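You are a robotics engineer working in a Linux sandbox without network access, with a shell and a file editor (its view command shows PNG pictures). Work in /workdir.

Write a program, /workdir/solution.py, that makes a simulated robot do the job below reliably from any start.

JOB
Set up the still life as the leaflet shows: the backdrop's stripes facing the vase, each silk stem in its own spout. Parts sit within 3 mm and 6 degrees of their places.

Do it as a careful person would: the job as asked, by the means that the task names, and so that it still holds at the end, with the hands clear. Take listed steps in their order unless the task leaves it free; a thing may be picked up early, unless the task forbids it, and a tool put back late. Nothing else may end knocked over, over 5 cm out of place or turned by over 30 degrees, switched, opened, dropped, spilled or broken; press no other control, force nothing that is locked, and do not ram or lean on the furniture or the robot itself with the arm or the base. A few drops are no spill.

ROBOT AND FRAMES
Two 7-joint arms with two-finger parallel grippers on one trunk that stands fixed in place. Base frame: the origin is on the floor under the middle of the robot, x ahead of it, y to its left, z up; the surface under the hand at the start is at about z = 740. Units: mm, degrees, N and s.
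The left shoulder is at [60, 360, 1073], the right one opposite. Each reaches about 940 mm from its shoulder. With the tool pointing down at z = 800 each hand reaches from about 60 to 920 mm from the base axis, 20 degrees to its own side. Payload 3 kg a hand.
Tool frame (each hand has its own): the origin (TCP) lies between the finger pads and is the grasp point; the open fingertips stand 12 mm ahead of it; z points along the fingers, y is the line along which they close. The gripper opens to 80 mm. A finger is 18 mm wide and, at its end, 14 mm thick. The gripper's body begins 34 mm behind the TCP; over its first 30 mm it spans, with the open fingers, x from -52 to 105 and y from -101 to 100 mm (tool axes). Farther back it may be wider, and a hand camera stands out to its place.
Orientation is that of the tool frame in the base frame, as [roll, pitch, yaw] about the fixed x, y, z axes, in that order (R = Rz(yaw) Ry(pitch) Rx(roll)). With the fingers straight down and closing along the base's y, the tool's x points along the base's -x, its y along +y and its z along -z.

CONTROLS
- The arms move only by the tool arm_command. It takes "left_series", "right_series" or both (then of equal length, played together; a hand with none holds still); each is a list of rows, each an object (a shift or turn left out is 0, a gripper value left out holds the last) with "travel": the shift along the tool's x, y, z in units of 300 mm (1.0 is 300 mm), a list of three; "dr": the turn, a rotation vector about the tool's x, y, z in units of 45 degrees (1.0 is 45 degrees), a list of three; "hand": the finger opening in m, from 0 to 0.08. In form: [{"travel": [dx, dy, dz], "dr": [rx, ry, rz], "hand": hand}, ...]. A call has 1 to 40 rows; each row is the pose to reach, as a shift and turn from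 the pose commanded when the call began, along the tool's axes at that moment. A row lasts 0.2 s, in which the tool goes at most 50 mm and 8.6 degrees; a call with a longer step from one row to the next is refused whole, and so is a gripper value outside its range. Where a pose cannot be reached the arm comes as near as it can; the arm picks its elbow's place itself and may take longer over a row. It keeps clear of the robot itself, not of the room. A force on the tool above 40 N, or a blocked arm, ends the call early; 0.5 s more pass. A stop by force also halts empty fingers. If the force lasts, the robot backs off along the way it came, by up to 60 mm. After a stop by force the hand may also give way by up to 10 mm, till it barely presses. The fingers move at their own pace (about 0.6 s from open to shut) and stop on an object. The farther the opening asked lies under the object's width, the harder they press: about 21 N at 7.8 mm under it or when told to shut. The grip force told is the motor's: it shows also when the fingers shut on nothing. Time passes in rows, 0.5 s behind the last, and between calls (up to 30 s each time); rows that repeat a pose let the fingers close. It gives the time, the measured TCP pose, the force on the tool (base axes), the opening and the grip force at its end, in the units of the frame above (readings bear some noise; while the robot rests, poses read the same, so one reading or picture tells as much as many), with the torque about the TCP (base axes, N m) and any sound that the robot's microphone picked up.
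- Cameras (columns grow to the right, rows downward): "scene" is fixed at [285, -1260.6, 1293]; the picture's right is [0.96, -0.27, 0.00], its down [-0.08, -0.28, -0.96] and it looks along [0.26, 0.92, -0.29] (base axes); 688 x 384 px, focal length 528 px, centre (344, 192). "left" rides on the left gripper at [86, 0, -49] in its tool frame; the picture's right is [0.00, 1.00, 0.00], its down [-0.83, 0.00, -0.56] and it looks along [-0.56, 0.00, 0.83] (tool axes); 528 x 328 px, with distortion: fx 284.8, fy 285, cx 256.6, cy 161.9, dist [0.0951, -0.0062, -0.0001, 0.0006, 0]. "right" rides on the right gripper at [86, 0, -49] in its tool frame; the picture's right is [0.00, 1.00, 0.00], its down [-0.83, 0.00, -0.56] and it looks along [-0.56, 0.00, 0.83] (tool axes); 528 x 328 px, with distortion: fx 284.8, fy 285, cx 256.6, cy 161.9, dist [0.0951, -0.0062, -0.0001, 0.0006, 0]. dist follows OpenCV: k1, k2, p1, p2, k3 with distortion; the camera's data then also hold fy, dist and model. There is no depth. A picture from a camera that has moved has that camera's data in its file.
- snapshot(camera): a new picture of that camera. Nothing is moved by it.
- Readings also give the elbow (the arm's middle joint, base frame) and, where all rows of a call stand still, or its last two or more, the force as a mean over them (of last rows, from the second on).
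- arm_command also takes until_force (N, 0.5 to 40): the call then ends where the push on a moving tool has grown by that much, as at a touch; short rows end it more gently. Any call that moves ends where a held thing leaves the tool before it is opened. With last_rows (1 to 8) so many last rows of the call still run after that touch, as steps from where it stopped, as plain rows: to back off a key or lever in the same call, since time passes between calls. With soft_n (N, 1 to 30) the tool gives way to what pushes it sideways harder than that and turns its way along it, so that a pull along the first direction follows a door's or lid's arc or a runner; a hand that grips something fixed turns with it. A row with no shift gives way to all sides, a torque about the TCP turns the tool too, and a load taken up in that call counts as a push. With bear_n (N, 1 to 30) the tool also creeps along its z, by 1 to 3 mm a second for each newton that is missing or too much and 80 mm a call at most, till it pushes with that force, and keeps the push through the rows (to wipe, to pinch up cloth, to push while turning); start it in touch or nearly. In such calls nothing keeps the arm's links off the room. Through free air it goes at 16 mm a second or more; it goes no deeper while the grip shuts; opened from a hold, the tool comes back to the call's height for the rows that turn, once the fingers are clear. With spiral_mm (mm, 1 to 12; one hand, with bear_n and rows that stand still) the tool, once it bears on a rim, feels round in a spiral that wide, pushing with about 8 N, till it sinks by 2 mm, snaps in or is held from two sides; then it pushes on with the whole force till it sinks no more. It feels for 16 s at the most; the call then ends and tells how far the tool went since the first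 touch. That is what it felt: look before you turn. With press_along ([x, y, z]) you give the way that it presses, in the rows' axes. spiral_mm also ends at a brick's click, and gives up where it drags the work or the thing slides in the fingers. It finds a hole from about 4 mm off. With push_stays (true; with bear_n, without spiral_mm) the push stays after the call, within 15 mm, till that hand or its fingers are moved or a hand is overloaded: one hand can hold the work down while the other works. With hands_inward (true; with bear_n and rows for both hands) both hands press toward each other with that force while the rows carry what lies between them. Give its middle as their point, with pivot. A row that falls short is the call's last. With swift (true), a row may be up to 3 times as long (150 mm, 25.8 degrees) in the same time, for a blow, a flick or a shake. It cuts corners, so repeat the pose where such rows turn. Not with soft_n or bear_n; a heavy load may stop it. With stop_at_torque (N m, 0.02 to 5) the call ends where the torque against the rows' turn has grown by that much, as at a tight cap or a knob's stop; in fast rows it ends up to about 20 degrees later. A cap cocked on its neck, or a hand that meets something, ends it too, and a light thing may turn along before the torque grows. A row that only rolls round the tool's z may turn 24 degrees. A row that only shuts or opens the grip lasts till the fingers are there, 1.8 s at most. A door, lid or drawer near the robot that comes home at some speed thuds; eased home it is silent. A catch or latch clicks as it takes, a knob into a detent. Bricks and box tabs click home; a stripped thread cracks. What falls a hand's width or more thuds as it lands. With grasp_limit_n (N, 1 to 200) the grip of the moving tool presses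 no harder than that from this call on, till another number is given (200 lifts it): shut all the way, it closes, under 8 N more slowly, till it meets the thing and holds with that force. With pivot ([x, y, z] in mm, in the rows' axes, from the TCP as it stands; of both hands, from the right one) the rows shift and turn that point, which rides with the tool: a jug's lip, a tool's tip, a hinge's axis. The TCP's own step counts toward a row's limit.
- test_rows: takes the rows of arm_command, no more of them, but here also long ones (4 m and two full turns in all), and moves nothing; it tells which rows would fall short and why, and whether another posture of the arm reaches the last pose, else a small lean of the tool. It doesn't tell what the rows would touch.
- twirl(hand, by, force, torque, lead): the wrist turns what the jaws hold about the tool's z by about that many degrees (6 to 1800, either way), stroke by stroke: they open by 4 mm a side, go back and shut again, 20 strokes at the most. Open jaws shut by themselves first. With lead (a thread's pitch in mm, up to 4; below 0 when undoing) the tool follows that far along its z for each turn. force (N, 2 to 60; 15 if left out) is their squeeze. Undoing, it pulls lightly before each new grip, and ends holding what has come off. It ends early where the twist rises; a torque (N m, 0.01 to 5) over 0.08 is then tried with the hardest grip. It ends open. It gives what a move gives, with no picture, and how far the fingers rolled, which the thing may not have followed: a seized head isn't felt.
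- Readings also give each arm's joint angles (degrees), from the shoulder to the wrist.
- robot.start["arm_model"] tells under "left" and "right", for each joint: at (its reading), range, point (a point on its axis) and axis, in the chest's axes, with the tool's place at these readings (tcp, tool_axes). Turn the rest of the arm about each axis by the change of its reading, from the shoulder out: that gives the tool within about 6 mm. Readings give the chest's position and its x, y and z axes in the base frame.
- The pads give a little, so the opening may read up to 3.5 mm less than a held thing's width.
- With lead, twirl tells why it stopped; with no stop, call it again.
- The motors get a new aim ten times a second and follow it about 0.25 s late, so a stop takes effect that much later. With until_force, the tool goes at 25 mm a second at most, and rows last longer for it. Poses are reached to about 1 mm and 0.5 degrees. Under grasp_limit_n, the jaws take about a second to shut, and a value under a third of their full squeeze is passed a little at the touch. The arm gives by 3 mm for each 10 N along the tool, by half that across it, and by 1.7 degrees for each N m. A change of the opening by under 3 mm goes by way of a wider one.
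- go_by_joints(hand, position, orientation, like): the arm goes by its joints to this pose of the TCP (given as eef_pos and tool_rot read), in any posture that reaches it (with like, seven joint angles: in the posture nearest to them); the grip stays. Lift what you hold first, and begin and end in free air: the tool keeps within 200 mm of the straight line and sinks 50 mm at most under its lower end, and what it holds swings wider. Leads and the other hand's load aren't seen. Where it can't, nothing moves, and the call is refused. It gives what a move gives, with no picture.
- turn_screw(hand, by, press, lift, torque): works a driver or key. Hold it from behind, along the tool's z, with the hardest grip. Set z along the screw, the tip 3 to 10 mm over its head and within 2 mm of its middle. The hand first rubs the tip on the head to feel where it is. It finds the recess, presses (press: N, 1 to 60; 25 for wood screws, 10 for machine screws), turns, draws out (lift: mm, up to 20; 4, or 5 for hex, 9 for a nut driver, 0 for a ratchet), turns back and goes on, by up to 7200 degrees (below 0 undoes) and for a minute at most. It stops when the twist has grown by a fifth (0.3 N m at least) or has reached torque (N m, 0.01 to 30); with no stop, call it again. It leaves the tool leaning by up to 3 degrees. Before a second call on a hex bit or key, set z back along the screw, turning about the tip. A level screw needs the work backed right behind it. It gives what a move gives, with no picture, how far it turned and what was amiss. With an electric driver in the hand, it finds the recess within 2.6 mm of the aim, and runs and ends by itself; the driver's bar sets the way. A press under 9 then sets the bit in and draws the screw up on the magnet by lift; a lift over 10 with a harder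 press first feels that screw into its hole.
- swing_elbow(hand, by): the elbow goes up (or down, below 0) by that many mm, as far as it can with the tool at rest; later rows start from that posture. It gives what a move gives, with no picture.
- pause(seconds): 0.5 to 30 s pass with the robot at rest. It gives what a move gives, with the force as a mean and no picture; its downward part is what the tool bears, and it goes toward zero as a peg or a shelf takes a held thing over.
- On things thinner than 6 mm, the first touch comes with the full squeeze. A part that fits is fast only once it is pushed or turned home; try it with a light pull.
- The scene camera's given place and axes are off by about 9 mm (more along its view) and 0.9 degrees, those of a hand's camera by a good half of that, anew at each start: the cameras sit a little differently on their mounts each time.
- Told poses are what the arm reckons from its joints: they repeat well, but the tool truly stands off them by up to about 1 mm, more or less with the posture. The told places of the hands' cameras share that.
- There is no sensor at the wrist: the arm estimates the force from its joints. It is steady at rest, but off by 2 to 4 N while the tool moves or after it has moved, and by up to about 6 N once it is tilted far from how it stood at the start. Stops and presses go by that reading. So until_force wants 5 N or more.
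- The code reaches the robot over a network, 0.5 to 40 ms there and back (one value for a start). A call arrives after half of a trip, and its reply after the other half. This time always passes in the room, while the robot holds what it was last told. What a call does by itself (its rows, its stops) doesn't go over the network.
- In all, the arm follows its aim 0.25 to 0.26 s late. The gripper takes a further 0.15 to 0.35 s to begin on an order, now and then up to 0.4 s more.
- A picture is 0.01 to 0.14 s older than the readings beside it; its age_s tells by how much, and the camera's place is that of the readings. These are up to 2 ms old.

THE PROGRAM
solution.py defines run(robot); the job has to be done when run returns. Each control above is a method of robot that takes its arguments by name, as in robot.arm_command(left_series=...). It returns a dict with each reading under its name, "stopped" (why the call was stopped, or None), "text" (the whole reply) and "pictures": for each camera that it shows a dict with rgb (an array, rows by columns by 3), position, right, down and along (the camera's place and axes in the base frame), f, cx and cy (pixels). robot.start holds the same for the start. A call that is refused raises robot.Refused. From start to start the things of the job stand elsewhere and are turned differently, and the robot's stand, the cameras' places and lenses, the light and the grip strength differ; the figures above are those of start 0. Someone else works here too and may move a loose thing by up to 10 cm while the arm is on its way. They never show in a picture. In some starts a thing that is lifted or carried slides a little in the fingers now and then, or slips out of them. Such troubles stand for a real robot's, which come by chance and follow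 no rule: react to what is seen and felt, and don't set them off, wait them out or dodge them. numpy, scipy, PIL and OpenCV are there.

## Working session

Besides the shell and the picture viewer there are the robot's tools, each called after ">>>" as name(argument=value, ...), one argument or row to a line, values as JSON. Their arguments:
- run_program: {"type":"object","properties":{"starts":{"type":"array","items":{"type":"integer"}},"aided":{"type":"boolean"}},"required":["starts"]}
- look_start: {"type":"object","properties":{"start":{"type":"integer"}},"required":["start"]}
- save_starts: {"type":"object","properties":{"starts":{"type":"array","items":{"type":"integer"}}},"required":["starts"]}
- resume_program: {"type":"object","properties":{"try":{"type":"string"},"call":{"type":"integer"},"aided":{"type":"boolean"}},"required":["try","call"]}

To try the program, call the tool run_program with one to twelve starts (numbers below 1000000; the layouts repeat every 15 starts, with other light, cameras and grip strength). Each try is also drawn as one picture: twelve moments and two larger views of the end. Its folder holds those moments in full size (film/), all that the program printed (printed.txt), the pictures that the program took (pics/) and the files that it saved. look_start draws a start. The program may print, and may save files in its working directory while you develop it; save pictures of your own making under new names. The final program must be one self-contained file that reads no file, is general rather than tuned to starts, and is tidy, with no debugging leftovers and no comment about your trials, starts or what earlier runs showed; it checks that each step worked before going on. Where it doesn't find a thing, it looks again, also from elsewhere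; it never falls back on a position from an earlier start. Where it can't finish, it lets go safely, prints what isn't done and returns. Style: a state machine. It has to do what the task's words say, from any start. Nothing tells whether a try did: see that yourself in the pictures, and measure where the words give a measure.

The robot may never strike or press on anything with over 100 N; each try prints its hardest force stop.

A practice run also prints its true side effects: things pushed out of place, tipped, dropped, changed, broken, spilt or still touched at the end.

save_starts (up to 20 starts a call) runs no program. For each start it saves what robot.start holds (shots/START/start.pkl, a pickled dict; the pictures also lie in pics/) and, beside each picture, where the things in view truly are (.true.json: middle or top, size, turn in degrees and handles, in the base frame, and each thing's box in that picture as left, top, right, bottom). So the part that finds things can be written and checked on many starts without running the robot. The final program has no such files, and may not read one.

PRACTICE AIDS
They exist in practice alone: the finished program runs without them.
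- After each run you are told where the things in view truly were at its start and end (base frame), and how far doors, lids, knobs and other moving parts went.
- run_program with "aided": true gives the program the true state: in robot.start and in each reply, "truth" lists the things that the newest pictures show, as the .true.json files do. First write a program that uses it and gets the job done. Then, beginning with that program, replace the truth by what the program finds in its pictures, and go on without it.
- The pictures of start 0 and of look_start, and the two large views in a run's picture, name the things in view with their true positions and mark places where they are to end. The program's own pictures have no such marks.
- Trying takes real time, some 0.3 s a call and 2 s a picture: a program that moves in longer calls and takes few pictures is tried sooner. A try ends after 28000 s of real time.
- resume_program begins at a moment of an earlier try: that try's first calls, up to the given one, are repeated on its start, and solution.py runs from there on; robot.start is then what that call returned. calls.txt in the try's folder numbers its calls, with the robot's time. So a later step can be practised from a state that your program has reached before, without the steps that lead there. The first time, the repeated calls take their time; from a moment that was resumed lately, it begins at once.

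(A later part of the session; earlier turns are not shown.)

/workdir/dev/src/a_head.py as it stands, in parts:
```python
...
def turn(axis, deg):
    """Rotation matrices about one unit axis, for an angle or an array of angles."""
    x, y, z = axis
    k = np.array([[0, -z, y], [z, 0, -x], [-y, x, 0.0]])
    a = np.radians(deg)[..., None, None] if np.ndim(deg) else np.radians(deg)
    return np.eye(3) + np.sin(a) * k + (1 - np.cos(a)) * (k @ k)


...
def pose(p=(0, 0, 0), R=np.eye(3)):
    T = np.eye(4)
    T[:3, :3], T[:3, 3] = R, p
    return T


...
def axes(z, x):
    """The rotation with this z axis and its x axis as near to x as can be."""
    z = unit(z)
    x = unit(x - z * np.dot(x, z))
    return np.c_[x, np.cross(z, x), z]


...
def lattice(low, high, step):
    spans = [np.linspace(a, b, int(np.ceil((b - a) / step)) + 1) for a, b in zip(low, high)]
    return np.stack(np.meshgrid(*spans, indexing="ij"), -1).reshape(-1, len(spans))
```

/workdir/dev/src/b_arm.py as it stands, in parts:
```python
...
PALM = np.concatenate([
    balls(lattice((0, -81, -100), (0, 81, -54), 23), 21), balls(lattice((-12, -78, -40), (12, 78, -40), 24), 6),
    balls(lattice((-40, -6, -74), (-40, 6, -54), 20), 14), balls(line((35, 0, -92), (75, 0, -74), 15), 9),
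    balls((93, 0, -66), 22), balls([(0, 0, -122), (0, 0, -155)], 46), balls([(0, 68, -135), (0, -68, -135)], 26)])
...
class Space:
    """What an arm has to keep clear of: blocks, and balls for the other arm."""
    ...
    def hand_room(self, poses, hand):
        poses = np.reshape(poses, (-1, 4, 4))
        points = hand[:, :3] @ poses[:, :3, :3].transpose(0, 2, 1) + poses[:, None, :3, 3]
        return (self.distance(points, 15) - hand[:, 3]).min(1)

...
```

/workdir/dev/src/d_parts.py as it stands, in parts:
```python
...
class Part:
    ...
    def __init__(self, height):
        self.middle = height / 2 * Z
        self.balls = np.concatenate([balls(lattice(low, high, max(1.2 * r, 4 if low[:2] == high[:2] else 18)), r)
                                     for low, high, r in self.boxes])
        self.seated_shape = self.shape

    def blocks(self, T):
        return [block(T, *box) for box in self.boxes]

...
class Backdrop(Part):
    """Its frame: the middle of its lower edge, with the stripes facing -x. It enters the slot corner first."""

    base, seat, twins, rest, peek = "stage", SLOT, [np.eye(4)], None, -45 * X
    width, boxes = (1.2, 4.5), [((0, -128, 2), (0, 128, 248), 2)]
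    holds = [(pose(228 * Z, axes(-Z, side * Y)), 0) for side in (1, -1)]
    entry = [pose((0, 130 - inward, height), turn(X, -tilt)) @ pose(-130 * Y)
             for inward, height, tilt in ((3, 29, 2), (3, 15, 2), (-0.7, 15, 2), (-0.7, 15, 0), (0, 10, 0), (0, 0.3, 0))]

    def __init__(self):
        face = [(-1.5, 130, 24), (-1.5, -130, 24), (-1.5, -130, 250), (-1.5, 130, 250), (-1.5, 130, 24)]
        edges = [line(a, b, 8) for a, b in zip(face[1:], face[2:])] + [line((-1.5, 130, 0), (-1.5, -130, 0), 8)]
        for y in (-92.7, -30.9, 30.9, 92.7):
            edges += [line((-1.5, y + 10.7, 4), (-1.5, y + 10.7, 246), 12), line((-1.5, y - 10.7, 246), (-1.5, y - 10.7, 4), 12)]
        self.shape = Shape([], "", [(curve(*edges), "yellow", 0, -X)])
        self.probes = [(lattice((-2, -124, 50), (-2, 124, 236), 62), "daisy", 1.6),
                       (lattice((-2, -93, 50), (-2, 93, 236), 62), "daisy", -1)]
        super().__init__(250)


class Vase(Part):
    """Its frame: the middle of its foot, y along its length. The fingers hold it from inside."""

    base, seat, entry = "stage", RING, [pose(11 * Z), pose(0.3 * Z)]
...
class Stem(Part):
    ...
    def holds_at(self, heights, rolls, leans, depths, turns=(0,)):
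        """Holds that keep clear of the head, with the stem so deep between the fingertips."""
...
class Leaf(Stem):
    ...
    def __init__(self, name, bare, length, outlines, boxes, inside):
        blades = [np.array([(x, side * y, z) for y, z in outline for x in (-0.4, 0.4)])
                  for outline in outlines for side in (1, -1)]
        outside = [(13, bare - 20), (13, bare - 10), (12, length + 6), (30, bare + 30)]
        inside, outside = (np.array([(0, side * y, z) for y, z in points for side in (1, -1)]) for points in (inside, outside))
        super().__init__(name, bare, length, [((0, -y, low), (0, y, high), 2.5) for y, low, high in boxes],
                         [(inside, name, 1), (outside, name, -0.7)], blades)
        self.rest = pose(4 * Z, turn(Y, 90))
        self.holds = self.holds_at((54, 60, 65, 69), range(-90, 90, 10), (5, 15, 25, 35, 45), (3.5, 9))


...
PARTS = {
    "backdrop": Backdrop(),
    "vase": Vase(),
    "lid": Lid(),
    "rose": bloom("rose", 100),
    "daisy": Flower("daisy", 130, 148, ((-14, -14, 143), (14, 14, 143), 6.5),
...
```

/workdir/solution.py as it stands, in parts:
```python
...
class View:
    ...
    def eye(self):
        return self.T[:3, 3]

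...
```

```bash
cd /workdir/dev; cat src/g_plan.py; cat pl.py t10.py; cat dv.py; cat xlog.py; cat mont.py
```

```text
# ---------------------------------------------------------------- planning a part's way

class Move:
    """A part's way in one hand: the hold, the tool's poses at either end and the arm's postures for them."""

    def __init__(self, name, arm, hold, to_seat):
        self.name, self.part, self.arm, self.hold, self.to_seat = name, PARTS[name], arm, hold, to_seat
        self.start = self.goal = self.lift = self.posture = None

    def pick_path(self, start):
        """Looking pose, ready pose, grip, lifted."""
        at = start @ self.hold
        ready = at @ pose(-50 * Z)
        return [shifted(ready, start[:3, :3] @ self.part.peek), ready, at, shifted(at, self.lift)]

    def place_path(self, goal):
        """Arrival, over the place, at the place, drawn back."""
        at = goal @ self.hold
        over = goal @ self.part.entry[0] @ self.hold if self.to_seat else shifted(at, 12 * Z)
        return [shifted(over, 30 * (goal[:3, 2] if self.to_seat else Z)), over, at, at @ pose(-50 * Z)]

    @property
    def held(self):
        """Where the part is while it is in the hand."""
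        return self.arm.T @ inv(self.hold)


def crowding(space, poses, opening):
    """A cost for each tool pose: how close the hand comes to things there and on its way in; infinite if it touches."""
    poses = np.array(poses)
    fingers = hand_balls(opening)[len(PALM):]
    space = space.around(poses[:, :3, 3], 260)
    cost = np.zeros(len(poses))
    for back in (0, 20, 45):
        for hand, least, plenty, weight in ((fingers, 0.5, 4, 7), (PALM, 4, 22, 1.5)):
            open_ = np.nonzero(np.isfinite(cost))[0]
            room = space.hand_room(poses[open_] @ pose(-back * Z), hand)
            cost[open_] += np.where(room < least, np.inf, weight * np.maximum(0, plenty - room) / (1 + back / 10))
    return cost


class Planner(Bench):
    """Chooses what to move next, with which hand and which hold."""

    def __init__(self, robot):
        super().__init__(robot)
        self.tried = {name: [] for name in PARTS}

    def lift_of(self, name):
        """Out of a hole or slot along the part, else straight up."""
        T = self.places[name]
        sunk = self.space(without=name).distance(apply(T, [12 * Z]))[0] < 0
        return 55 * (T[:3, 2] if sunk else Z)

    def seats(self, name):
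        return [(self.seat_of(name) @ twin, 0) for twin in PARTS[name].twins]

    def free_spots(self, name):
        """Poses in which a part can lie on the board with room round it, each with a cost."""
        part, here = PARTS[name], self.places[name][:3, 3]
        if part.rest is None:
            return []
        centre = apply(part.rest, part.middle) * [1, 1, 0]
        poses = spread_out(self.stage, (-170, -330, BOARD_LEVEL), (60, 330, BOARD_LEVEL), 25, range(0, 360, 45))
        poses = poses @ shifted(part.rest, -centre)
        points = part.balls[::3, :3] @ poses[:, :3, :3].transpose(0, 2, 1) + poses[:, None, :3, 3]
        on_board = apply(inv(self.stage), points)[..., :2]
        edge = np.minimum(on_board - BOARD[0][:2], BOARD[1][:2] - on_board).min((1, 2))
        things = [block(self.stage, *box) for box in ON_TABLE[1:]] + [block(self.stage, (30, -170, 0), (200, 170, 250))]
        things += [b for other, T in self.places.items() if other != name for b in PARTS[other].blocks(T)]
        room = (Space(things).distance(points) - part.balls[::3, 3]).min(1)
        costs = 0.03 * norm(poses[:, :3, 3] - here) + np.maximum(0, 45 - room) + np.maximum(0, 50 - edge)
        scores = np.where((room > 12) & (edge > 20), 200 - costs + self.random.uniform(0, 3, len(costs)), 0)
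        spots = [(T, costs[np.argmin(abs(poses - T).sum((1, 2)))]) for T in peaks(poses, scores, 10, 40)]
        return [(T @ twin, cost) for T, cost in spots for twin in part.twins]

    def reach(self, arm, paths, costs, space, near, tries=3):
        """The best of some paths that the arm can follow, as (cost, index, first posture)."""
        found = []
        for k in np.argsort(costs)[:3 * tries]:
            if np.isfinite(costs[k]) and len(found) < tries:
                way = arm.posture(paths(k), space, near)
                if way:
                    found.append((costs[k] + way[1], k, way[0][0]))
        return min(found, default=None)

    def placing_costs(self, move, goals, space):
        poses = np.array([goal for goal, _ in goals]) @ move.hold
        pointing = poses[:, :3, 2]
        awkward = 60 * np.maximum(0, pointing[:, 2] + 0.2) + 25 * abs(pointing[:, 1])
        return crowding(space, poses, move.part.release) + awkward + [cost for _, cost in goals]

    def plan(self, name, to_seat, arms=None, extra=()):
        """The best way to take a part to its seat or to a free spot, or None."""
        part, T = PARTS[name], self.places[name]
        goals = self.seats(name) if to_seat else self.free_spots(name)
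        if not goals:
            return None
        holds = part.holds + ([] if to_seat else part.spare_holds)
        space, lift = self.space(without=name, extra=extra), self.lift_of(name)
        starts = T @ np.array(part.twins)
        poses = (starts[None] @ np.array([hold for hold, _ in holds])[:, None]).reshape(-1, 4, 4)
        costs = np.repeat([cost for _, cost in holds], len(starts)) + 25 * (poses[:, 2, 2] + 1) * (len(starts) > 2)
        costs[poses[:, 2, 2] > 0.35] = np.inf
        for tool in self.tried[name]:
            costs += 40 * (norm(poses[:, :3, 3] - tool[:3, 3]) < 6) * (norm(poses[:, :3, 2] - tool[:3, 2]) < 0.2)
        costs[np.isfinite(costs)] += crowding(space, poses[np.isfinite(costs)], part.opening)
        costs = costs.reshape(len(holds), -1)
        options = []
        for k in np.argsort(costs.min(1)):
            if not np.isfinite(costs[k].min()) or len(options) >= 60:
                break
            placing = self.placing_costs(Move(name, None, holds[k][0], to_seat), goals, space)
            if np.isfinite(placing.min()):
                options.append((costs[k].min() + placing.min(), k, placing))
        moves = []
        for _, k, placing in sorted(options)[:40]:
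            for arm in arms or self.arms.values():
                move = Move(name, arm, holds[k][0], to_seat)
                move.lift = lift
                pick = self.reach(arm, lambda j: move.pick_path(starts[j]), costs[k], space, arm.home, 2)
                place = pick and self.reach(arm, lambda j: move.place_path(goals[j][0]), placing, space, pick[2], 2)
                if place:
                    move.start, move.posture, move.goal = starts[pick[1]], pick[2], goals[place[1]][0]
                    move.cost = pick[0] + place[0]
                    moves.append(move)
            if len(moves) >= 8:
                break
        return min(moves, key=lambda move: move.cost, default=None)

    def in_the_way(self, name):
        """The loose parts that have to be put aside before this one is moved."""
        part, T, seat = PARTS[name], self.places[name], self.seat_of(name)
        rise = unit(self.lift_of(name))
        swept = Space([b for by in range(9, 70, 3) for b in part.blocks(shifted(T, by * rise))])
        landing = Space([b for by in range(0, 70, 10) for b in part.blocks(seat @ pose(by * Z))])
        for other in PARTS:
            if other == name or other not in self.places or self.is_seated(other):
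                continue
            spheres = PARTS[other].balls_at(self.places[other])
            near = [(space.distance(spheres[:, :3]) - spheres[:, 3]).min() for space in (swept, landing)]
            if near[0] < (8 if name == "backdrop" else -0.5) or near[1] < 12:
                yield other
            elif name == "backdrop" and near[1] < 200 and apply(inv(self.stage), spheres[:, :3])[:, 0].max() > 40:
                behind = apply(inv(self.stage), spheres[:, :3]).mean(0)
                wall = [block(seat, (-12, -130, 0), (12, 130, 250), 15)]
                if behind[0] > 58 and abs(behind[1]) < 190 or not self.plan(other, False, extra=wall):
                    yield other

    def next_move(self, name):
        """First what lies in the way; then the part itself, by way of a free spot if no hold suits both ends."""
        for other in self.in_the_way(name):
            move = self.plan(other, False)
            if move:
                return move
        move = self.plan(name, True) or self.plan(name, False)
        middles = {other: apply(T, PARTS[other].middle) for other, T in self.places.items()}
        for other in sorted(middles, key=lambda other: norm(middles[other] - middles[name]))[1:]:
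            if not move and not self.is_seated(other) and norm(middles[other] - middles[name]) < 200:
                move = self.plan(other, False)
        if not move:
            raise Trouble(f"there is no way to take the {name}")
        return move
from dv import *
class FakeRobot:
    def __init__(s,k): s.start=load(f'/workdir/shots/{k}/start.pkl')
LAY=load('/workdir/dev/layouts.pkl')
def mk(k):
    b=Planner(FakeRobot(k)); b.stage,b.leaflet,P=LAY[k]; b.places=dict(P); b.searching=False
    if k==12:
        b.places['daisy']=b.stage@pose((4,274.6,-13),axes((.973,-.225,.052),-Z)); b.places['poppy']=b.stage@pose((-71,386,-28),axes((.10,-.14,.985),-X))
    return b
def worst(sp,T,hand):
    p=apply(T,hand[:,:3]); d=np.array([Space([bl]).distance(p)-hand[:,3] for bl in sp.blocks]); i,j=np.unravel_index(np.argmin(d),d.shape)
    return round(float(d.min()),1),int(i),hand[j].round().tolist()
from dv import *
import sys
class FakeRobot:
    def __init__(s,k): s.start=load(f'/workdir/shots/{k}/start.pkl')
NM={'rose':'silk rose','daisy':'silk daisy','poppy':'silk poppy'}
LAY=load('layouts.pkl')
for k in map(int,sys.argv[1:]) if sys.argv[1:] else range(15):
    b=Planner(FakeRobot(k)); b.stage,b.leaflet,P=LAY[k]; b.places=dict(P); b.searching=False; txt=[]
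    if k==12:
        b.places['daisy']=b.stage@pose((4,274.6,-13),axes((.973,-.225,.052),-Z)); b.places['poppy']=b.stage@pose((-71,386,-28),axes((.10,-.14,.985),-X))
    for name in PARTS:
        for _ in range(5):
            t=time.time()
            try: m=b.next_move(name)
            except Trouble as e: txt.append(f'FAIL {name}'); b.places[name]=b.seat_of(name); break
            g=m.hold
            txt.append(f"{m.name}{'' if m.to_seat else '->ASIDE'} {m.arm.name[0]} {m.cost:.0f}"+(f" s{g[2,3]:.0f} b{-np.degrees(np.arcsin(g[2,2])):.0f}" if m.name in STEMS else '')+f" {time.time()-t:.0f}s")
            b.places[m.name]=m.goal
            if m.to_seat: break
    print(k,*txt,sep=' | ',flush=True)
import pickle,glob,json,os,time
for _f in sorted(glob.glob('/workdir/dev/src/[a-y]_*.py')): exec(compile(open(_f).read(),_f,'exec'))
np.set_printoptions(suppress=True,precision=2,linewidth=170)
from mont import mont
def load(f): return pickle.load(open(f,'rb'))
def draw(view,items,s=2,crop=None):
    im=cv2.resize(np.clip(view.raw,0,255).astype(np.uint8)[:,:,::-1],None,fx=s,fy=s,interpolation=cv2.INTER_CUBIC)
    allp=[]
    for shape,T in items:
        for pts,al,col,w in shape.features(view,T):
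            px=view.project(pts); px=px[view.shows(px,view.depth(pts))]; allp.append(px)
            for p in px: cv2.circle(im,tuple(np.round(((p+.5)*s-.5)*8).astype(int)),6,(0,0,255) if w==0 else (255,0,0),-1,cv2.LINE_AA,3)
    if crop:
        c=np.concatenate(allp); c=((c.min(0)+c.max(0))/2*s).astype(int); x=np.clip(c[0]-crop[0]//2,0,im.shape[1]-crop[0]); y=np.clip(c[1]-crop[1]//2,0,im.shape[0]-crop[1]); im=im[y:y+crop[1],x:x+crop[0]]
    return im
def rect(v,o,a,b,n,m,step):
    g=np.array(o,float)+np.arange(n)[None,:,None]*step*np.array(a,float)+np.arange(m)[:,None,None]*step*np.array(b,float)
    uv=v.project(g).astype(np.float32); return cv2.remap(np.clip(v.raw,0,255).astype(np.uint8),uv[...,0],uv[...,1],cv2.INTER_CUBIC)[:,:,::-1]
def grid(im,step,s=10):
    im=im.copy(); n=int(round(s/step)); o=im.copy()
    for k in range(0,im.shape[1],n): o[:,k]=(0,0,255) if k//n%5==0 else (255,255,0)
    for k in range(0,im.shape[0],n): o[k,:]=(0,0,255) if k//n%5==0 else (255,255,0)
    return cv2.addWeighted(im,.7,o,.3,0)
def shapefit(make,par,T,views,names=None,iters=4,reach=2.5,fixed=()):
    """offline: refine shape parameters"""
    par=np.array(par,float)
    for it in range(iters):
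        JJ=[];rr=[];ww=[]
        for v in views:
            base=list(make(par).features(v,T))
            alts=[]
            for k in range(len(par)):
                q=par.copy(); q[k]+=.05; alts.append(list(make(q).features(v,T)))
            for i,f in enumerate(base):
                pts,sl,off,st=feel_edges(v,*f,reach)
                if len(pts)==0: continue
                J=np.zeros((len(pts),len(par)))
                for k in range(len(par)):
                    P2,A2=alts[k][i][:2]
                    if len(P2)==0: continue
                    j=np.argmin(((pts[:,None]-P2[None])**2).sum(-1),1); d=P2[j]-pts; d-=A2[j]*(d*A2[j]).sum(1)[:,None]
                    x=(d*sl).sum(1)/.05; J[:,k]=np.where(norm(d)<.5,x,0)
                JJ.append(J); rr.append(off); ww.append(np.minimum(st/max(np.median(st),.008),1)**2)
        J=np.concatenate(JJ); r=np.concatenate(rr); w0=np.concatenate(ww); st=np.zeros(len(par))
        reg=np.array([1e6 if k in fixed else .5 for k in range(len(par))])
        for sc in (2,1,.6,.6):
            w=w0/(1+((r-J@st)/sc)**2)**2; st=np.linalg.solve((J.T*w)@J+np.diag(reg),(J.T*w)@r)
        par+=st
    return par
def truth(s):
    T={}
    for c in ['scene','left','right']:
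        for t in json.load(open(f'/workdir/shots/{s}/pics/000_{c}.true.json'))['things']: T[t['name']]=t
    return T
def stage_true(s):
    c=truth(s)['silk fern']['centre']; return np.array([c[0]-10,c[1]-225,768.])
def fat(d):
    v=View.__new__(View); v.__dict__.update(d); v.raw=v.raw.astype(np.float32); v.open_to=v.open_to.astype(np.float32); v.channels={}; return v
def survey(k):
    f=[f for f in glob.glob('/workdir/runs/01[01]_start*/survey.pkl') if int(f.split('start')[1].split('/')[0])%15==k][0]
    d=load(f); d['views']=[fat(v) for v in d['views']]; return d
def bgr(v,mask=False):
    im=np.clip(v.raw,0,255).astype(np.uint8)[:,:,::-1].copy()
    if mask: im[v.open_to<60]//=3
    return im
import pickle,time,os
np.set_printoptions(suppress=True,precision=2,linewidth=170)
SHOTS=[]
_look=Bench.look
def _l(self,arm):
    v=_look(self,arm); v.hand=arm.name; v.tool=arm.T; v.n=len(SHOTS); SHOTS.append(v); return v
Bench.look=_l
def slim(v):
    import copy; d=dict(v.__dict__); d['channels']={}; d['raw']=v.raw.astype(np.uint8); d['open_to']=v.open_to.astype(np.float16); return d
import sys,cv2,numpy as np
def mont(files,out,cols=2,scale=1.0,rot=False):
    ims=[cv2.imread(f) if isinstance(f,str) else f for f in files]
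    if rot: ims=[i[::-1,::-1] for i in ims]
    ims=[cv2.resize(i,None,fx=scale,fy=scale,interpolation=cv2.INTER_CUBIC if scale>1 else cv2.INTER_AREA) for i in ims]
    h=max(i.shape[0] for i in ims); w=max(i.shape[1] for i in ims)
    rows=(len(ims)+cols-1)//cols
    W=np.zeros((rows*h,cols*w,3),np.uint8)
    for k,i in enumerate(ims): W[k//cols*h:k//cols*h+i.shape[0],k%cols*w:k%cols*w+i.shape[1]]=i
    cv2.imwrite(out,W)
if __name__=='__main__':
    mont(sys.argv[5:],sys.argv[1],int(sys.argv[2]),float(sys.argv[3]),sys.argv[4]=='r')
```

View /workdir/start0/pics/000_scene.png

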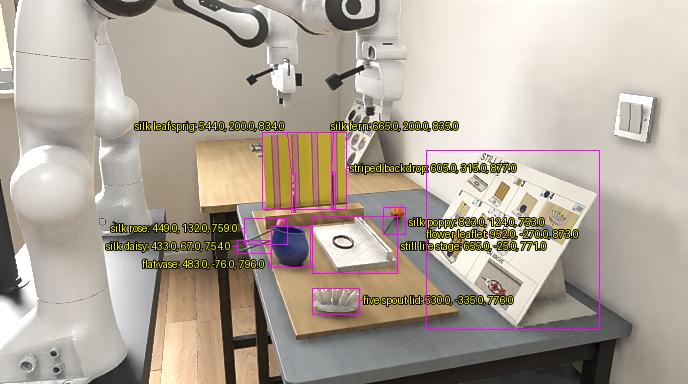

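```bash
cd /workdir/dev; cat xbase.py; echo ------; cat x3.py | head -150
```

```text
import pickle,time
np.set_printoptions(suppress=True,precision=2,linewidth=170)
class X0:
    def __init__(s,robot):
        s.r=robot
        if 'arm_model' not in robot.start: robot.start['arm_model']=pickle.load(open('/workdir/shots/0/start.pkl','rb'))['arm_model']
        rd={k:v for k,v in robot.start.items() if k!='pictures'}; s.rd=rd
        s.arm={h:Arm(robot,h,rd) for h in HANDS}; s.L,s.R=s.arm['left'],s.arm['right']
        s.R.mount=pose([-0.2,2.27,2.44],from_rotvec([0.22,0.18,0.24])); s.L.mount=pose([1.25,2.06,5.95],from_rotvec([0,-.16,-.29]))
        s.S=pose((655,-25,768)); s.extra={'leaflet':block(s.S@pose((190,-250,-28),turn(Y,36)),(0,-220,0),(150,220,335))}
    def space(s,a,skip=()):
        o=s.L if a is s.R else s.R
        return Space([block(s.S,*f) for f in FURNITURE]+[ROBOT_BASE]+[b for k,b in s.extra.items() if k not in skip],o.body())
    def go(s,a,*poses):
        t=time.time(); sp=s.space(a); r=a.posture(poses,sp)
        if r is None: print('NO POSTURE',a.name,poses[0][:3,3]); raise Trouble('x')
        a.travel(r[0][0],sp,poses[0]); s.rep(a,f'go {time.time()-t:.1f}s want {r[0][0].round()}')
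    def rep(s,a,tag):
        print(tag,a.name,s.rd['time'],a.T[:3,3],a.q.round(),'op',a.opening,s.rd[a.name+'_grasp_force'],'F',s.rd[a.name+'_contact_force'],s.rd[a.name+'_wrist_torque'],s.rd.get('stopped'),s.rd.get('sound',''))
    def snap(s,a,name,show=()):
        a.settle(); r=s.r.snapshot(camera=a.name); p=r['pictures'][a.name]
        pickle.dump({'pic':p,'truth':r.get('truth'),'read':dict(s.rd)},open(name+'.pkl','wb')); cv2.imwrite(name+'.png',p['rgb'][:,:,::-1])
        for t in r.get('truth') or []:
            if any(k in t['name'] for k in show): print('   truth',name,t['name'],t['centre'],t['yaw'],t['tilt'],t['foot_top_z'])
        return View(p,a.mount)
    def watch(s,a,target,dist,az,el,rolls=(0,180,45,-45,90,-90,135,-135)):
        d=turn(Z,az)@turn(Y,el)@X; best=None; sp=s.space(a)
        for ro in rolls:
            T=pose(np.array(target)-d*dist,axes(d,turn(Z,az)@Y)@turn(Z,ro))@inv(CAMERA)
            if sp.hand_room(T,a.hand)[0]<15: continue
            r=a.posture([T],sp)
            if r and (best is None or r[1]<best[0]): best=(r[1],T)
        if best is None: print('NO WATCH',az,el); return False
        s.go(a,best[1]); return True
    def park(s,a): s.go(a,pose((330,(1 if a is s.L else -1)*520,1180),TOOL_DOWN))
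------
def run(robot):
    x=X0(robot); L,R,S=x.L,x.R,x.S
    C1=S@SLOT
    x.extra['leaves']=block(S,(-120,200,0),(20,250,150))
    x.extra['card']=block(C1,(-14,-130,0),(8,130,250))
    GV=pose((0,0,84),axes(-Z,-X))
    v=R.look(); V=R.T@inv(GV)
    V,sh=fit(VASE,V,[v],[2,2,3,3,3,3]); print('in hand',(inv(R.T)@V)[:3,3],rotvec(inv(R.T@inv(GV))@V),sh)
    x.park(L)
    V1=S@RING; H=inv(R.T)@V
    R.slide(shifted(V1@GV,(-20,0,40)),shifted(V1@GV,12*Z),hold=3); x.rep(R,'over'); x.snap(R,'vase_0',['vase'])
    for z in (6,3,1,0,-1):
        R.slide(shifted(V1@GV,z*Z),speed=20,hold=3); x.rep(R,f'z{z}')
    x.snap(R,'vase_1',['vase'])
    R.grip(20); x.rep(R,'rel');R.slide(shifted(R.T,60*Z),hold=3); x.snap(R,'vase_2',['vase'])
    x.extra['vase']=block(V1,(-10,-35,0),(10,35,70),19)
    D=pose((530,-335,752),turn(Z,-111))
    x.watch(R,apply(D,(0,0,30)),200,0,60); v1=x.snap(R,'lid_0',['lid'])
    x.watch(R,apply(D,(0,0,30)),200,-50,45); v2=x.snap(R,'lid_1',['lid'])
    D,sh=fit(LID,D,[v1,v2],[5,5,2,2,2,5]); print(D[:3,3],rotvec(D),sh)
    D1=V1@LID_SEAT
    best=None; sp=x.space(R)
    for k,g in enumerate(lid_grips()):
      for flip in (np.eye(4),HALF_TURN):
        place=D1@g; pick=D@flip@g
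        room=sp.hand_room(place,PALM)[0]
        a=R.posture([shifted(pick,-50*pick[:3,2]),pick],sp); b=R.posture([shifted(place,40*Z),place],sp)
        print(k,room,a and a[1],b and b[1], place[:3,2],place[:3,0])
        if a and b and room>3 and (best is None or a[1]+b[1]<best[0]): best=(a[1]+b[1],g,pick,place)
    _,g,pick,place=best
    R.grip(20)
    x.go(R,shifted(pick,-50*pick[:3,2]),pick); x.snap(R,'lid_2')
    R.slide(pick,speed=50,hold=3); x.rep(R,'at'); x.snap(R,'lid_3',['lid'])
    R.grip(0); x.rep(R,'grip'); x.snap(R,'lid_4',['lid'])
    R.slide(shifted(R.T,60*Z),speed=50,hold=3); x.rep(R,'lift'); v=x.snap(R,'lid_5',['lid'])
    Dh,sh=fit(LID,R.T@inv(g),[R.look()],[3,3,3,6,6,6]); E=inv(R.T@inv(g))@Dh; print('in hand',E[:3,3],rotvec(E),sh)
    x.watch(L,Dh[:3,3],300,-60,25); x.snap(L,'lid_6',['lid'])
```

```bash
cd /workdir/dev; cat x4.py; echo -----; cat x5.py; echo ----; cat x6.py; ls ../runs/008_start0 ../runs/009* | head -60
```

```text
def run(robot):
    x=X0(robot); L,R,S=x.L,x.R,x.S
    C1=S@SLOT; V1=S@RING
    x.extra['leaves']=block(S,(-120,200,0),(20,250,150))
    x.extra['card']=block(C1,(-14,-130,0),(8,130,250))
    x.extra['vase']=block(V1,(-10,-35,0),(10,35,70),19)
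    g=lid_grips()[1]
    Dh,sh=fit(LID,R.T@inv(g),[R.look()],[3,3,3,6,6,6]); g=inv(Dh)@R.T
    R.load=balls(apply(inv(g),lattice((0,-35,20),(0,35,30),15)),22)
    D1=shifted(V1@LID_SEAT,(0,-.5,0))
    x.go(R,shifted(D1@g,(-25,0,50)),shifted(D1@g,25*Z),D1@g)
    R.slide(shifted(D1@g,(0,0,22)),speed=50,hold=3);x.rep(R,'over'); x.snap(R,'lid_0',['lid','vase'])
    x.watch(L,D1[:3,3],250,-45,15); x.snap(L,'lid_1',['lid','vase'])
    for z in (12,8,4,2,0,-1,-2,-3):
        R.slide(shifted(D1@g,z*Z),speed=20,hold=3); x.rep(R,f'z{z}')
        if x.rd['right_contact_force'][2]>5: break
    x.snap(L,'lid_2',['lid','vase'])
    R.grip(22); x.snap(L,'lid_3',['lid','vase']); R.load=NOTHING
    R.slide(shifted(R.T,-40*R.T[:3,2]),hold=3); x.snap(R,'lid_4',['lid','vase','backdrop'])
-----
def rod(L,r=2.2):
    return Shape([np.r_[oval(r,r,0,12),oval(r,r,L,12)]],'green',step=2.0)
def sgrip(s,roll,beta,c):
    R=turn(Z,roll)@axes(X,-Z)@turn(Y,beta)
    return pose(s*Z-c*R[:,2],R)
def run(robot):
    x=X0(robot); L,R,S=x.L,x.R,x.S
    C1=S@SLOT; V1=S@RING
    x.extra['leaves']=block(S,(-120,200,0),(20,250,150))
    x.extra['card']=block(C1,(-14,-130,0),(8,130,250))
    x.extra['vase']=block(V1,(-10,-35,0),(10,35,70),19)
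    x.extra['lid']=block(V1,(-2,-42,85),(2,42,122),7)
    D=V1@LID_SEAT; vs=[]
    for az,el in ((20,45),(60,35)):
        x.watch(R,apply(D,(0,0,30)),200,az,el); vs.append(R.look()); x.snap(R,f'seat_{az}')
    D,sh=fit(LID,D,vs,[3,3,2,2,2,3]); print('lid',D[:3,3],rotvec(D),sh)
    F=pose([386.13,112.74,743.56],axes(np.array([477.87,141.76,764.68])-[386.13,112.74,743.56],-Z))
    vs=[]
    for az,el in ((10,70),(-70,55)):
        x.watch(L,apply(F,(0,0,60)),200,az,el); vs.append(L.look())
    F,sh=fit(rod(100),F,vs,[4,4,4,4,4,0]); print('rose',F[:3,3],F[:3,2],sh)
    g=sgrip(52,0,12,6); P=F@g; print(P, x.space(L).hand_room(P,hand_balls(20)))
    L.grip(20); x.go(L,shifted(P,-50*P[:3,2]),P); x.snap(L,'rose_0')
    L.slide(P,speed=50,hold=3); x.rep(L,'at'); x.snap(L,'rose_1'); L.grip(0); x.rep(L,'grip'); x.snap(L,'rose_2',['rose'])
    L.slide(shifted(P,100*Z),hold=3); x.snap(L,'rose_3',['rose'])
    L.load=np.r_[balls(apply(inv(g),line((0,0,0),(0,0,100),8)),3),balls(apply(inv(g),(0,0,120)),22)]
    M=D@SPOUTS['rose']; M=pose(M[:3,3],axes(M[:3,2],X))
    x.watch(R,apply(M,(0,0,10)),200,80,20)
    x.go(L,shifted(M@g,(-40,0,30)),shifted(M@g,8*Z),shifted(M@g,-35*Z))
    L.slide(shifted(M@g,8*Z),speed=50,hold=3); x.rep(L,'hover'); x.snap(L,'rose_4'); x.snap(R,'rose_5',['rose'])
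    for it in range(3):
        vs=[L.look(),R.look()]
        Dn,sh=fit(LID,D,vs,[0]*6,wobble=1.5)
        Fh,sh2=fit(rod(40),L.T@inv(g),vs,[3,3,3,3,3,0]); g=inv(Fh)@L.T
        E=inv(M)@Fh; print('servo',sh,sh2,E[:3,3],E[:3,2],(inv(L.aim)@L.T)[:3,3])
        want=pose(M[:3,3]+5*M[:3,2],axes(M[:3,2],Fh[:3,0]))
        L.slide(want@inv(Fh)@L.aim,speed=20,hold=3)
    x.snap(L,'rose_6'); x.snap(R,'rose_7',['rose'])
    A=L.aim
    for z in (5,10,20,30,35,40):
        L.slide(shifted(A,-z*M[:3,2]),speed=25,hold=3); x.rep(L,f'z{z}'); x.snap(R,f'rose_z{z:02}',['rose','lid'])
        if x.rd['left_contact_force'][2]>5: break
    L.grip(16); x.snap(R,'rose_8',['rose','lid','vase']); L.slide(shifted(L.aim,-50*L.aim[:3,2]),hold=3);  x.snap(L,'rose_9',['rose','lid','vase'])
----
PARTS={}
def run(robot):
    t0=time.time(); b=Bench(robot); b.find_stage(); print('stage',b.stage[:3,3],rotvec(b.stage),time.time()-t0)
    st=[]; views=[]
    for h in ('right','left'):
        S,vs=b.calibrate(b.arms[h]); st.append(S); b.stage=S; views+=vs
        print(h,S[:3,3],rotvec(S),b.arms[h].mount[:3,3],rotvec(b.arms[h].mount),b.arms[h].white,len(vs),time.time()-t0)
    b.stage=between(*st,.5)
    for h,p,az,el in b.ROUND[::-1]:
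        a=b.arms[h]; b.park(b.other(a)); v=b.glance(a,apply(b.stage,p),400,az,el)
        if v is None: print('no view',h,p)
        else: views.append(v)
    print(time.time()-t0,time.process_time())
    pickle.dump({'stage':b.stage,'views':[slim(v) for v in views],'truth':robot.start.get('truth'),'mount':{h:a.mount for h,a in b.arms.items()}},open('survey.pkl','wb'))
../runs/008_start0:
calls.txt
film
film.png
lid_0.pkl
lid_0.png
lid_1.pkl
lid_1.png
lid_2.pkl
lid_2.png
lid_3.pkl
lid_3.png
lid_4.pkl
lid_4.png
pics
printed.txt
solution.py

../runs/009_start0:
calls.txt
film
film.png
pics
printed.txt
rose_0.pkl
rose_0.png
rose_1.pkl
rose_1.png
rose_2.pkl
rose_2.png
rose_3.pkl
rose_3.png
rose_4.pkl
rose_4.png
rose_5.pkl
rose_5.png
rose_6.pkl
rose_6.png
rose_7.pkl
rose_7.png
rose_8.pkl
rose_8.png
rose_9.pkl
rose_9.png
rose_z05.pkl
rose_z05.png
rose_z10.pkl
rose_z10.png
rose_z20.pkl
rose_z20.png
seat_20.pkl
seat_20.png
seat_60.pkl
seat_60.png
solution.py
```

```bash
cd /workdir/dev; python3 - <<'E'
import re
p='src/d_parts.py'; s=open(p).read()
s=s.replace("""    holds = [(pose(228 * Z, axes(-Z, side * Y)), 0) for side in (1, -1)]
""","")
s=s.replace("""                       (lattice((-2, -93, 50), (-2, 93, 236), 62), "daisy", -1)]
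        super().__init__(250)
""","""                       (lattice((-2, -93, 50), (-2, 93, 236), 62), "daisy", -1)]
        super().__init__(250)
        holds = [(pose((0, y, z), turn(X, -lean) @ axes(-Z, side * Y)), 0.4 * y + 1.5 * (z - 228) + 0.3 * lean)
                 for y, z, lean, side in itertools.product((0, 30, 60, 90), (228, 234), (0, 15, 25, 35), (1, -1))]
        room = Space(self.blocks(np.eye(4))).hand_room([g for g, _ in holds], PALM)
        self.holds = [hold for hold, r in zip(holds, room) if r > 4]
""")
s=s.replace("""        self.holds = self.holds_at((54, 60, 65, 69), range(-90, 90, 10), (5, 15, 25, 35, 45), (3.5, 9))
""","""        self.holds = (self.holds_at((52, 58), range(-80, 90, 20), (5, 14, 23), (9,), (180,))
                      + self.holds_at((54, 60, 66), range(-45, 46, 15), (0, 12, 24), (3, 5, 9)))
        self.spare_holds = self.holds_at((20, 32, 44), range(-75, 90, 30), (-25, 0, 25), (3, 9), (0, 180))
""")
open(p,'w').write(s)
E
python3 -c "
from dv import *
for n,p in PARTS.items(): print(n,len(p.holds),len(p.spare_holds))
print([(g[1,3],g[2,3],round(np.degrees(np.arcsin(g[1,2]))),g[1,0].round(1)) for g,c in PARTS['backdrop'].holds])
"
(python3 t10.py 0 1 2 3 4 5 6 > /tmp/a.txt 2>&1 & python3 t10.py 7 8 9 10 11 12 13 14 > /tmp/b.txt 2>&1; wait; cat /tmp/a.txt /tmp/b.txt)
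```

```text
backdrop 37 0
vase 1 0
lid 4 5
rose 48 135
daisy 48 161
poppy 48 150
sprig 201 180
fern 235 180
[(np.float64(0.0), np.float64(228.0), 0, np.float64(1.0)), (np.float64(0.0), np.float64(228.0), 0, np.float64(-1.0)), (np.float64(0.0), np.float64(228.0), -15, np.float64(-1.0)), (np.float64(0.0), np.float64(234.0), 0, np.float64(1.0)), (np.float64(0.0), np.float64(234.0), 0, np.float64(-1.0)), (np.float64(0.0), np.float64(234.0), -15, np.float64(-1.0)), (np.float64(30.0), np.float64(228.0), 0, np.float64(1.0)), (np.float64(30.0), np.float64(228.0), 0, np.float64(-1.0)), (np.float64(30.0), np.float64(228.0), -15, np.float64(-1.0)), (np.float64(30.0), np.float64(234.0), 0, np.float64(1.0)), (np.float64(30.0), np.float64(234.0), 0, np.float64(-1.0)), (np.float64(30.0), np.float64(234.0), -15, np.float64(-1.0)), (np.float64(60.0), np.float64(228.0), 0, np.float64(1.0)), (np.float64(60.0), np.float64(228.0), 0, np.float64(-1.0)), (np.float64(60.0), np.float64(228.0), -15, np.float64(1.0)), (np.float64(60.0), np.float64(228.0), -15, np.float64(-1.0)), (np.float64(60.0), np.float64(228.0), -25, np.float64(0.9)), (np.float64(60.0), np.float64(234.0), 0, np.float64(1.0)), (np.float64(60.0), np.float64(234.0), 0, np.float64(-1.0)), (np.float64(60.0), np.float64(234.0), -15, np.float64(1.0)), (np.float64(60.0), np.float64(234.0), -15, np.float64(-1.0)), (np.float64(60.0), np.float64(234.0), -25, np.float64(0.9)), (np.float64(60.0), np.float64(234.0), -35, np.float64(0.8)), (np.float64(90.0), np.float64(228.0), 0, np.float64(1.0)), (np.float64(90.0), np.float64(228.0), 0, np.float64(-1.0)), (np.float64(90.0), np.float64(228.0), -15, np.float64(1.0)), (np.float64(90.0), np.float64(228.0), -15, np.float64(-1.0)), (np.float64(90.0), np.float64(228.0), -25, np.float64(0.9)), (np.float64(90.0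), np.float64(228.0), -25, np.float64(-0.9)), (np.float64(90.0), np.float64(234.0), 0, np.float64(1.0)), (np.float64(90.0), np.float64(234.0), 0, np.float64(-1.0)), (np.float64(90.0), np.float64(234.0), -15, np.float64(1.0)), (np.float64(90.0), np.float64(234.0), -15, np.float64(-1.0)), (np.float64(90.0), np.float64(234.0), -25, np.float64(0.9)), (np.float64(90.0), np.float64(234.0), -25, np.float64(-0.9)), (np.float64(90.0), np.float64(234.0), -35, np.float64(0.8)), (np.float64(90.0), np.float64(234.0), -35, np.float64(-0.8))]
0 | poppy->ASIDE l 120 s55 b-0 2s | backdrop l 55 0s | vase r 39 0s | lid r 53 0s | rose l 143 s74 b10 0s | daisy l 95 s59 b10 0s | poppy r 71 s65 b10 0s | sprig r 198 s59 b14 0s | fern l 99 s59 b23 0s
1 | backdrop l 73 0s | poppy->ASIDE r 61 s60 b10 2s | vase r 27 0s | lid r 41 0s | daisy->ASIDE r 45 s98 b-0 2s | rose r 147 s67 b10 0s | daisy l 102 s66 b10 0s | poppy r 83 s52 b10 0s | sprig r 178 s59 b14 0s | fern l 97 s59 b23 0s
2 | backdrop l 112 1s | vase r 51 0s | lid l 56 0s | rose l 94 s66 b10 1s | daisy->ASIDE l 78 s109 b-0 1s | daisy l 85 s65 b10 0s | poppy r 120 s74 b10 0s | sprig r 158 s59 b14 0s | fern l 108 s59 b23 0s
3 | rose->ASIDE l 134 s73 b10 2s | backdrop l 42 0s | vase r 33 0s | lid r 51 0s | rose r 115 s66 b10 0s | daisy r 100 s61 b20 0s | FAIL poppy | FAIL sprig | fern l 100 s59 b23 0s
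4 | poppy->ASIDE l 176 s44 b-0 2s | backdrop l 64 2s | vase r 50 0s | lid r 48 0s | rose l 175 s53 b10 0s | daisy l 142 s67 b10 0s | poppy r 73 s52 b10 1s | sprig l 158 s59 b14 0s | fern l 114 s59 b23 0s
5 | backdrop l 94 2s | vase r 42 0s | lid r 63 0s | rose l 120 s75 b20 0s | daisy l 98 s73 b10 0s | FAIL poppy | sprig r 172 s59 b14 0s | fern l 101 s59 b23 0s
6 | backdrop l 39 4s | vase r 34 0s | lid r 47 0s | rose l 212 s51 b-0 1s | daisy l 111 s52 b10 0s | poppy r 106 s74 b10 0s | sprig l 154 s59 b14 0s | fern l 109 s59 b23 0s
7 | poppy->ASIDE l 111 s110 b-0 1s | backdrop l 51 0s | vase r 43 0s | lid r 44 0s | rose r 111 s52 b10 0s | daisy r 162 s51 b-0 1s | poppy r 66 s52 b10 1s | FAIL sprig | fern l 106 s59 b23 0s
8 | backdrop r 71 3s | vase r 43 0s | FAIL lid | rose l 172 s65 b-0 1s | daisy l 98 s73 b10 0s | poppy r 79 s59 b10 0s | sprig r 173 s59 b14 0s | fern l 102 s59 b23 0s
9 | backdrop l 168 2s | vase r 37 0s | lid r 55 0s | FAIL rose | daisy l 109 s73 b10 0s | poppy l 108 s74 b10 0s | sprig r 150 s59 b14 0s | fern l 106 s59 b23 0s
10 | backdrop r 74 1s | vase r 38 0s | lid r 54 0s | rose r 155 s51 b-0 1s | daisy r 115 s52 b10 0s | poppy->ASIDE r 110 s110 b-0 1s | poppy r 87 s59 b10 0s | sprig r 168 s59 b14 0s | fern l 111 s59 b23 0s
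11 | poppy->ASIDE l 126 s110 b-0 1s | backdrop l 68 0s | vase r 40 0s | lid r 51 0s | rose l 116 s73 b10 0s | daisy l 147 s54 b20 0s | poppy r 71 s65 b10 0s | sprig r 203 s59 b14 0s | fern l 99 s59 b23 0s
12 | poppy->ASIDE l 112 s100 b25 2s | backdrop l 114 1s | vase r 43 0s | lid r 48 0s | rose l 165 s74 b10 0s | FAIL daisy | poppy r 72 s65 b10 1s | sprig r 171 s59 b14 0s | fern l 115 s59 b23 0s
13 | backdrop l 123 0s | vase r 34 0s | lid r 46 0s | rose r 145 s74 b10 0s | daisy l 101 s73 b10 1s | poppy l 134 s66 b10 0s | sprig r 168 s59 b14 0s | fern l 108 s59 b23 0s
14 | vase->ASIDE r 30 0s | rose->ASIDE l 162 s93 b25 1s | backdrop l 48 0s | vase r 38 0s | lid r 53 0s | rose r 97 s52 b10 0s | daisy l 136 s74 b10 0s | poppy r 107 s73 b10 0s | FAIL sprig | fern l 103 s59 b23 0s
```

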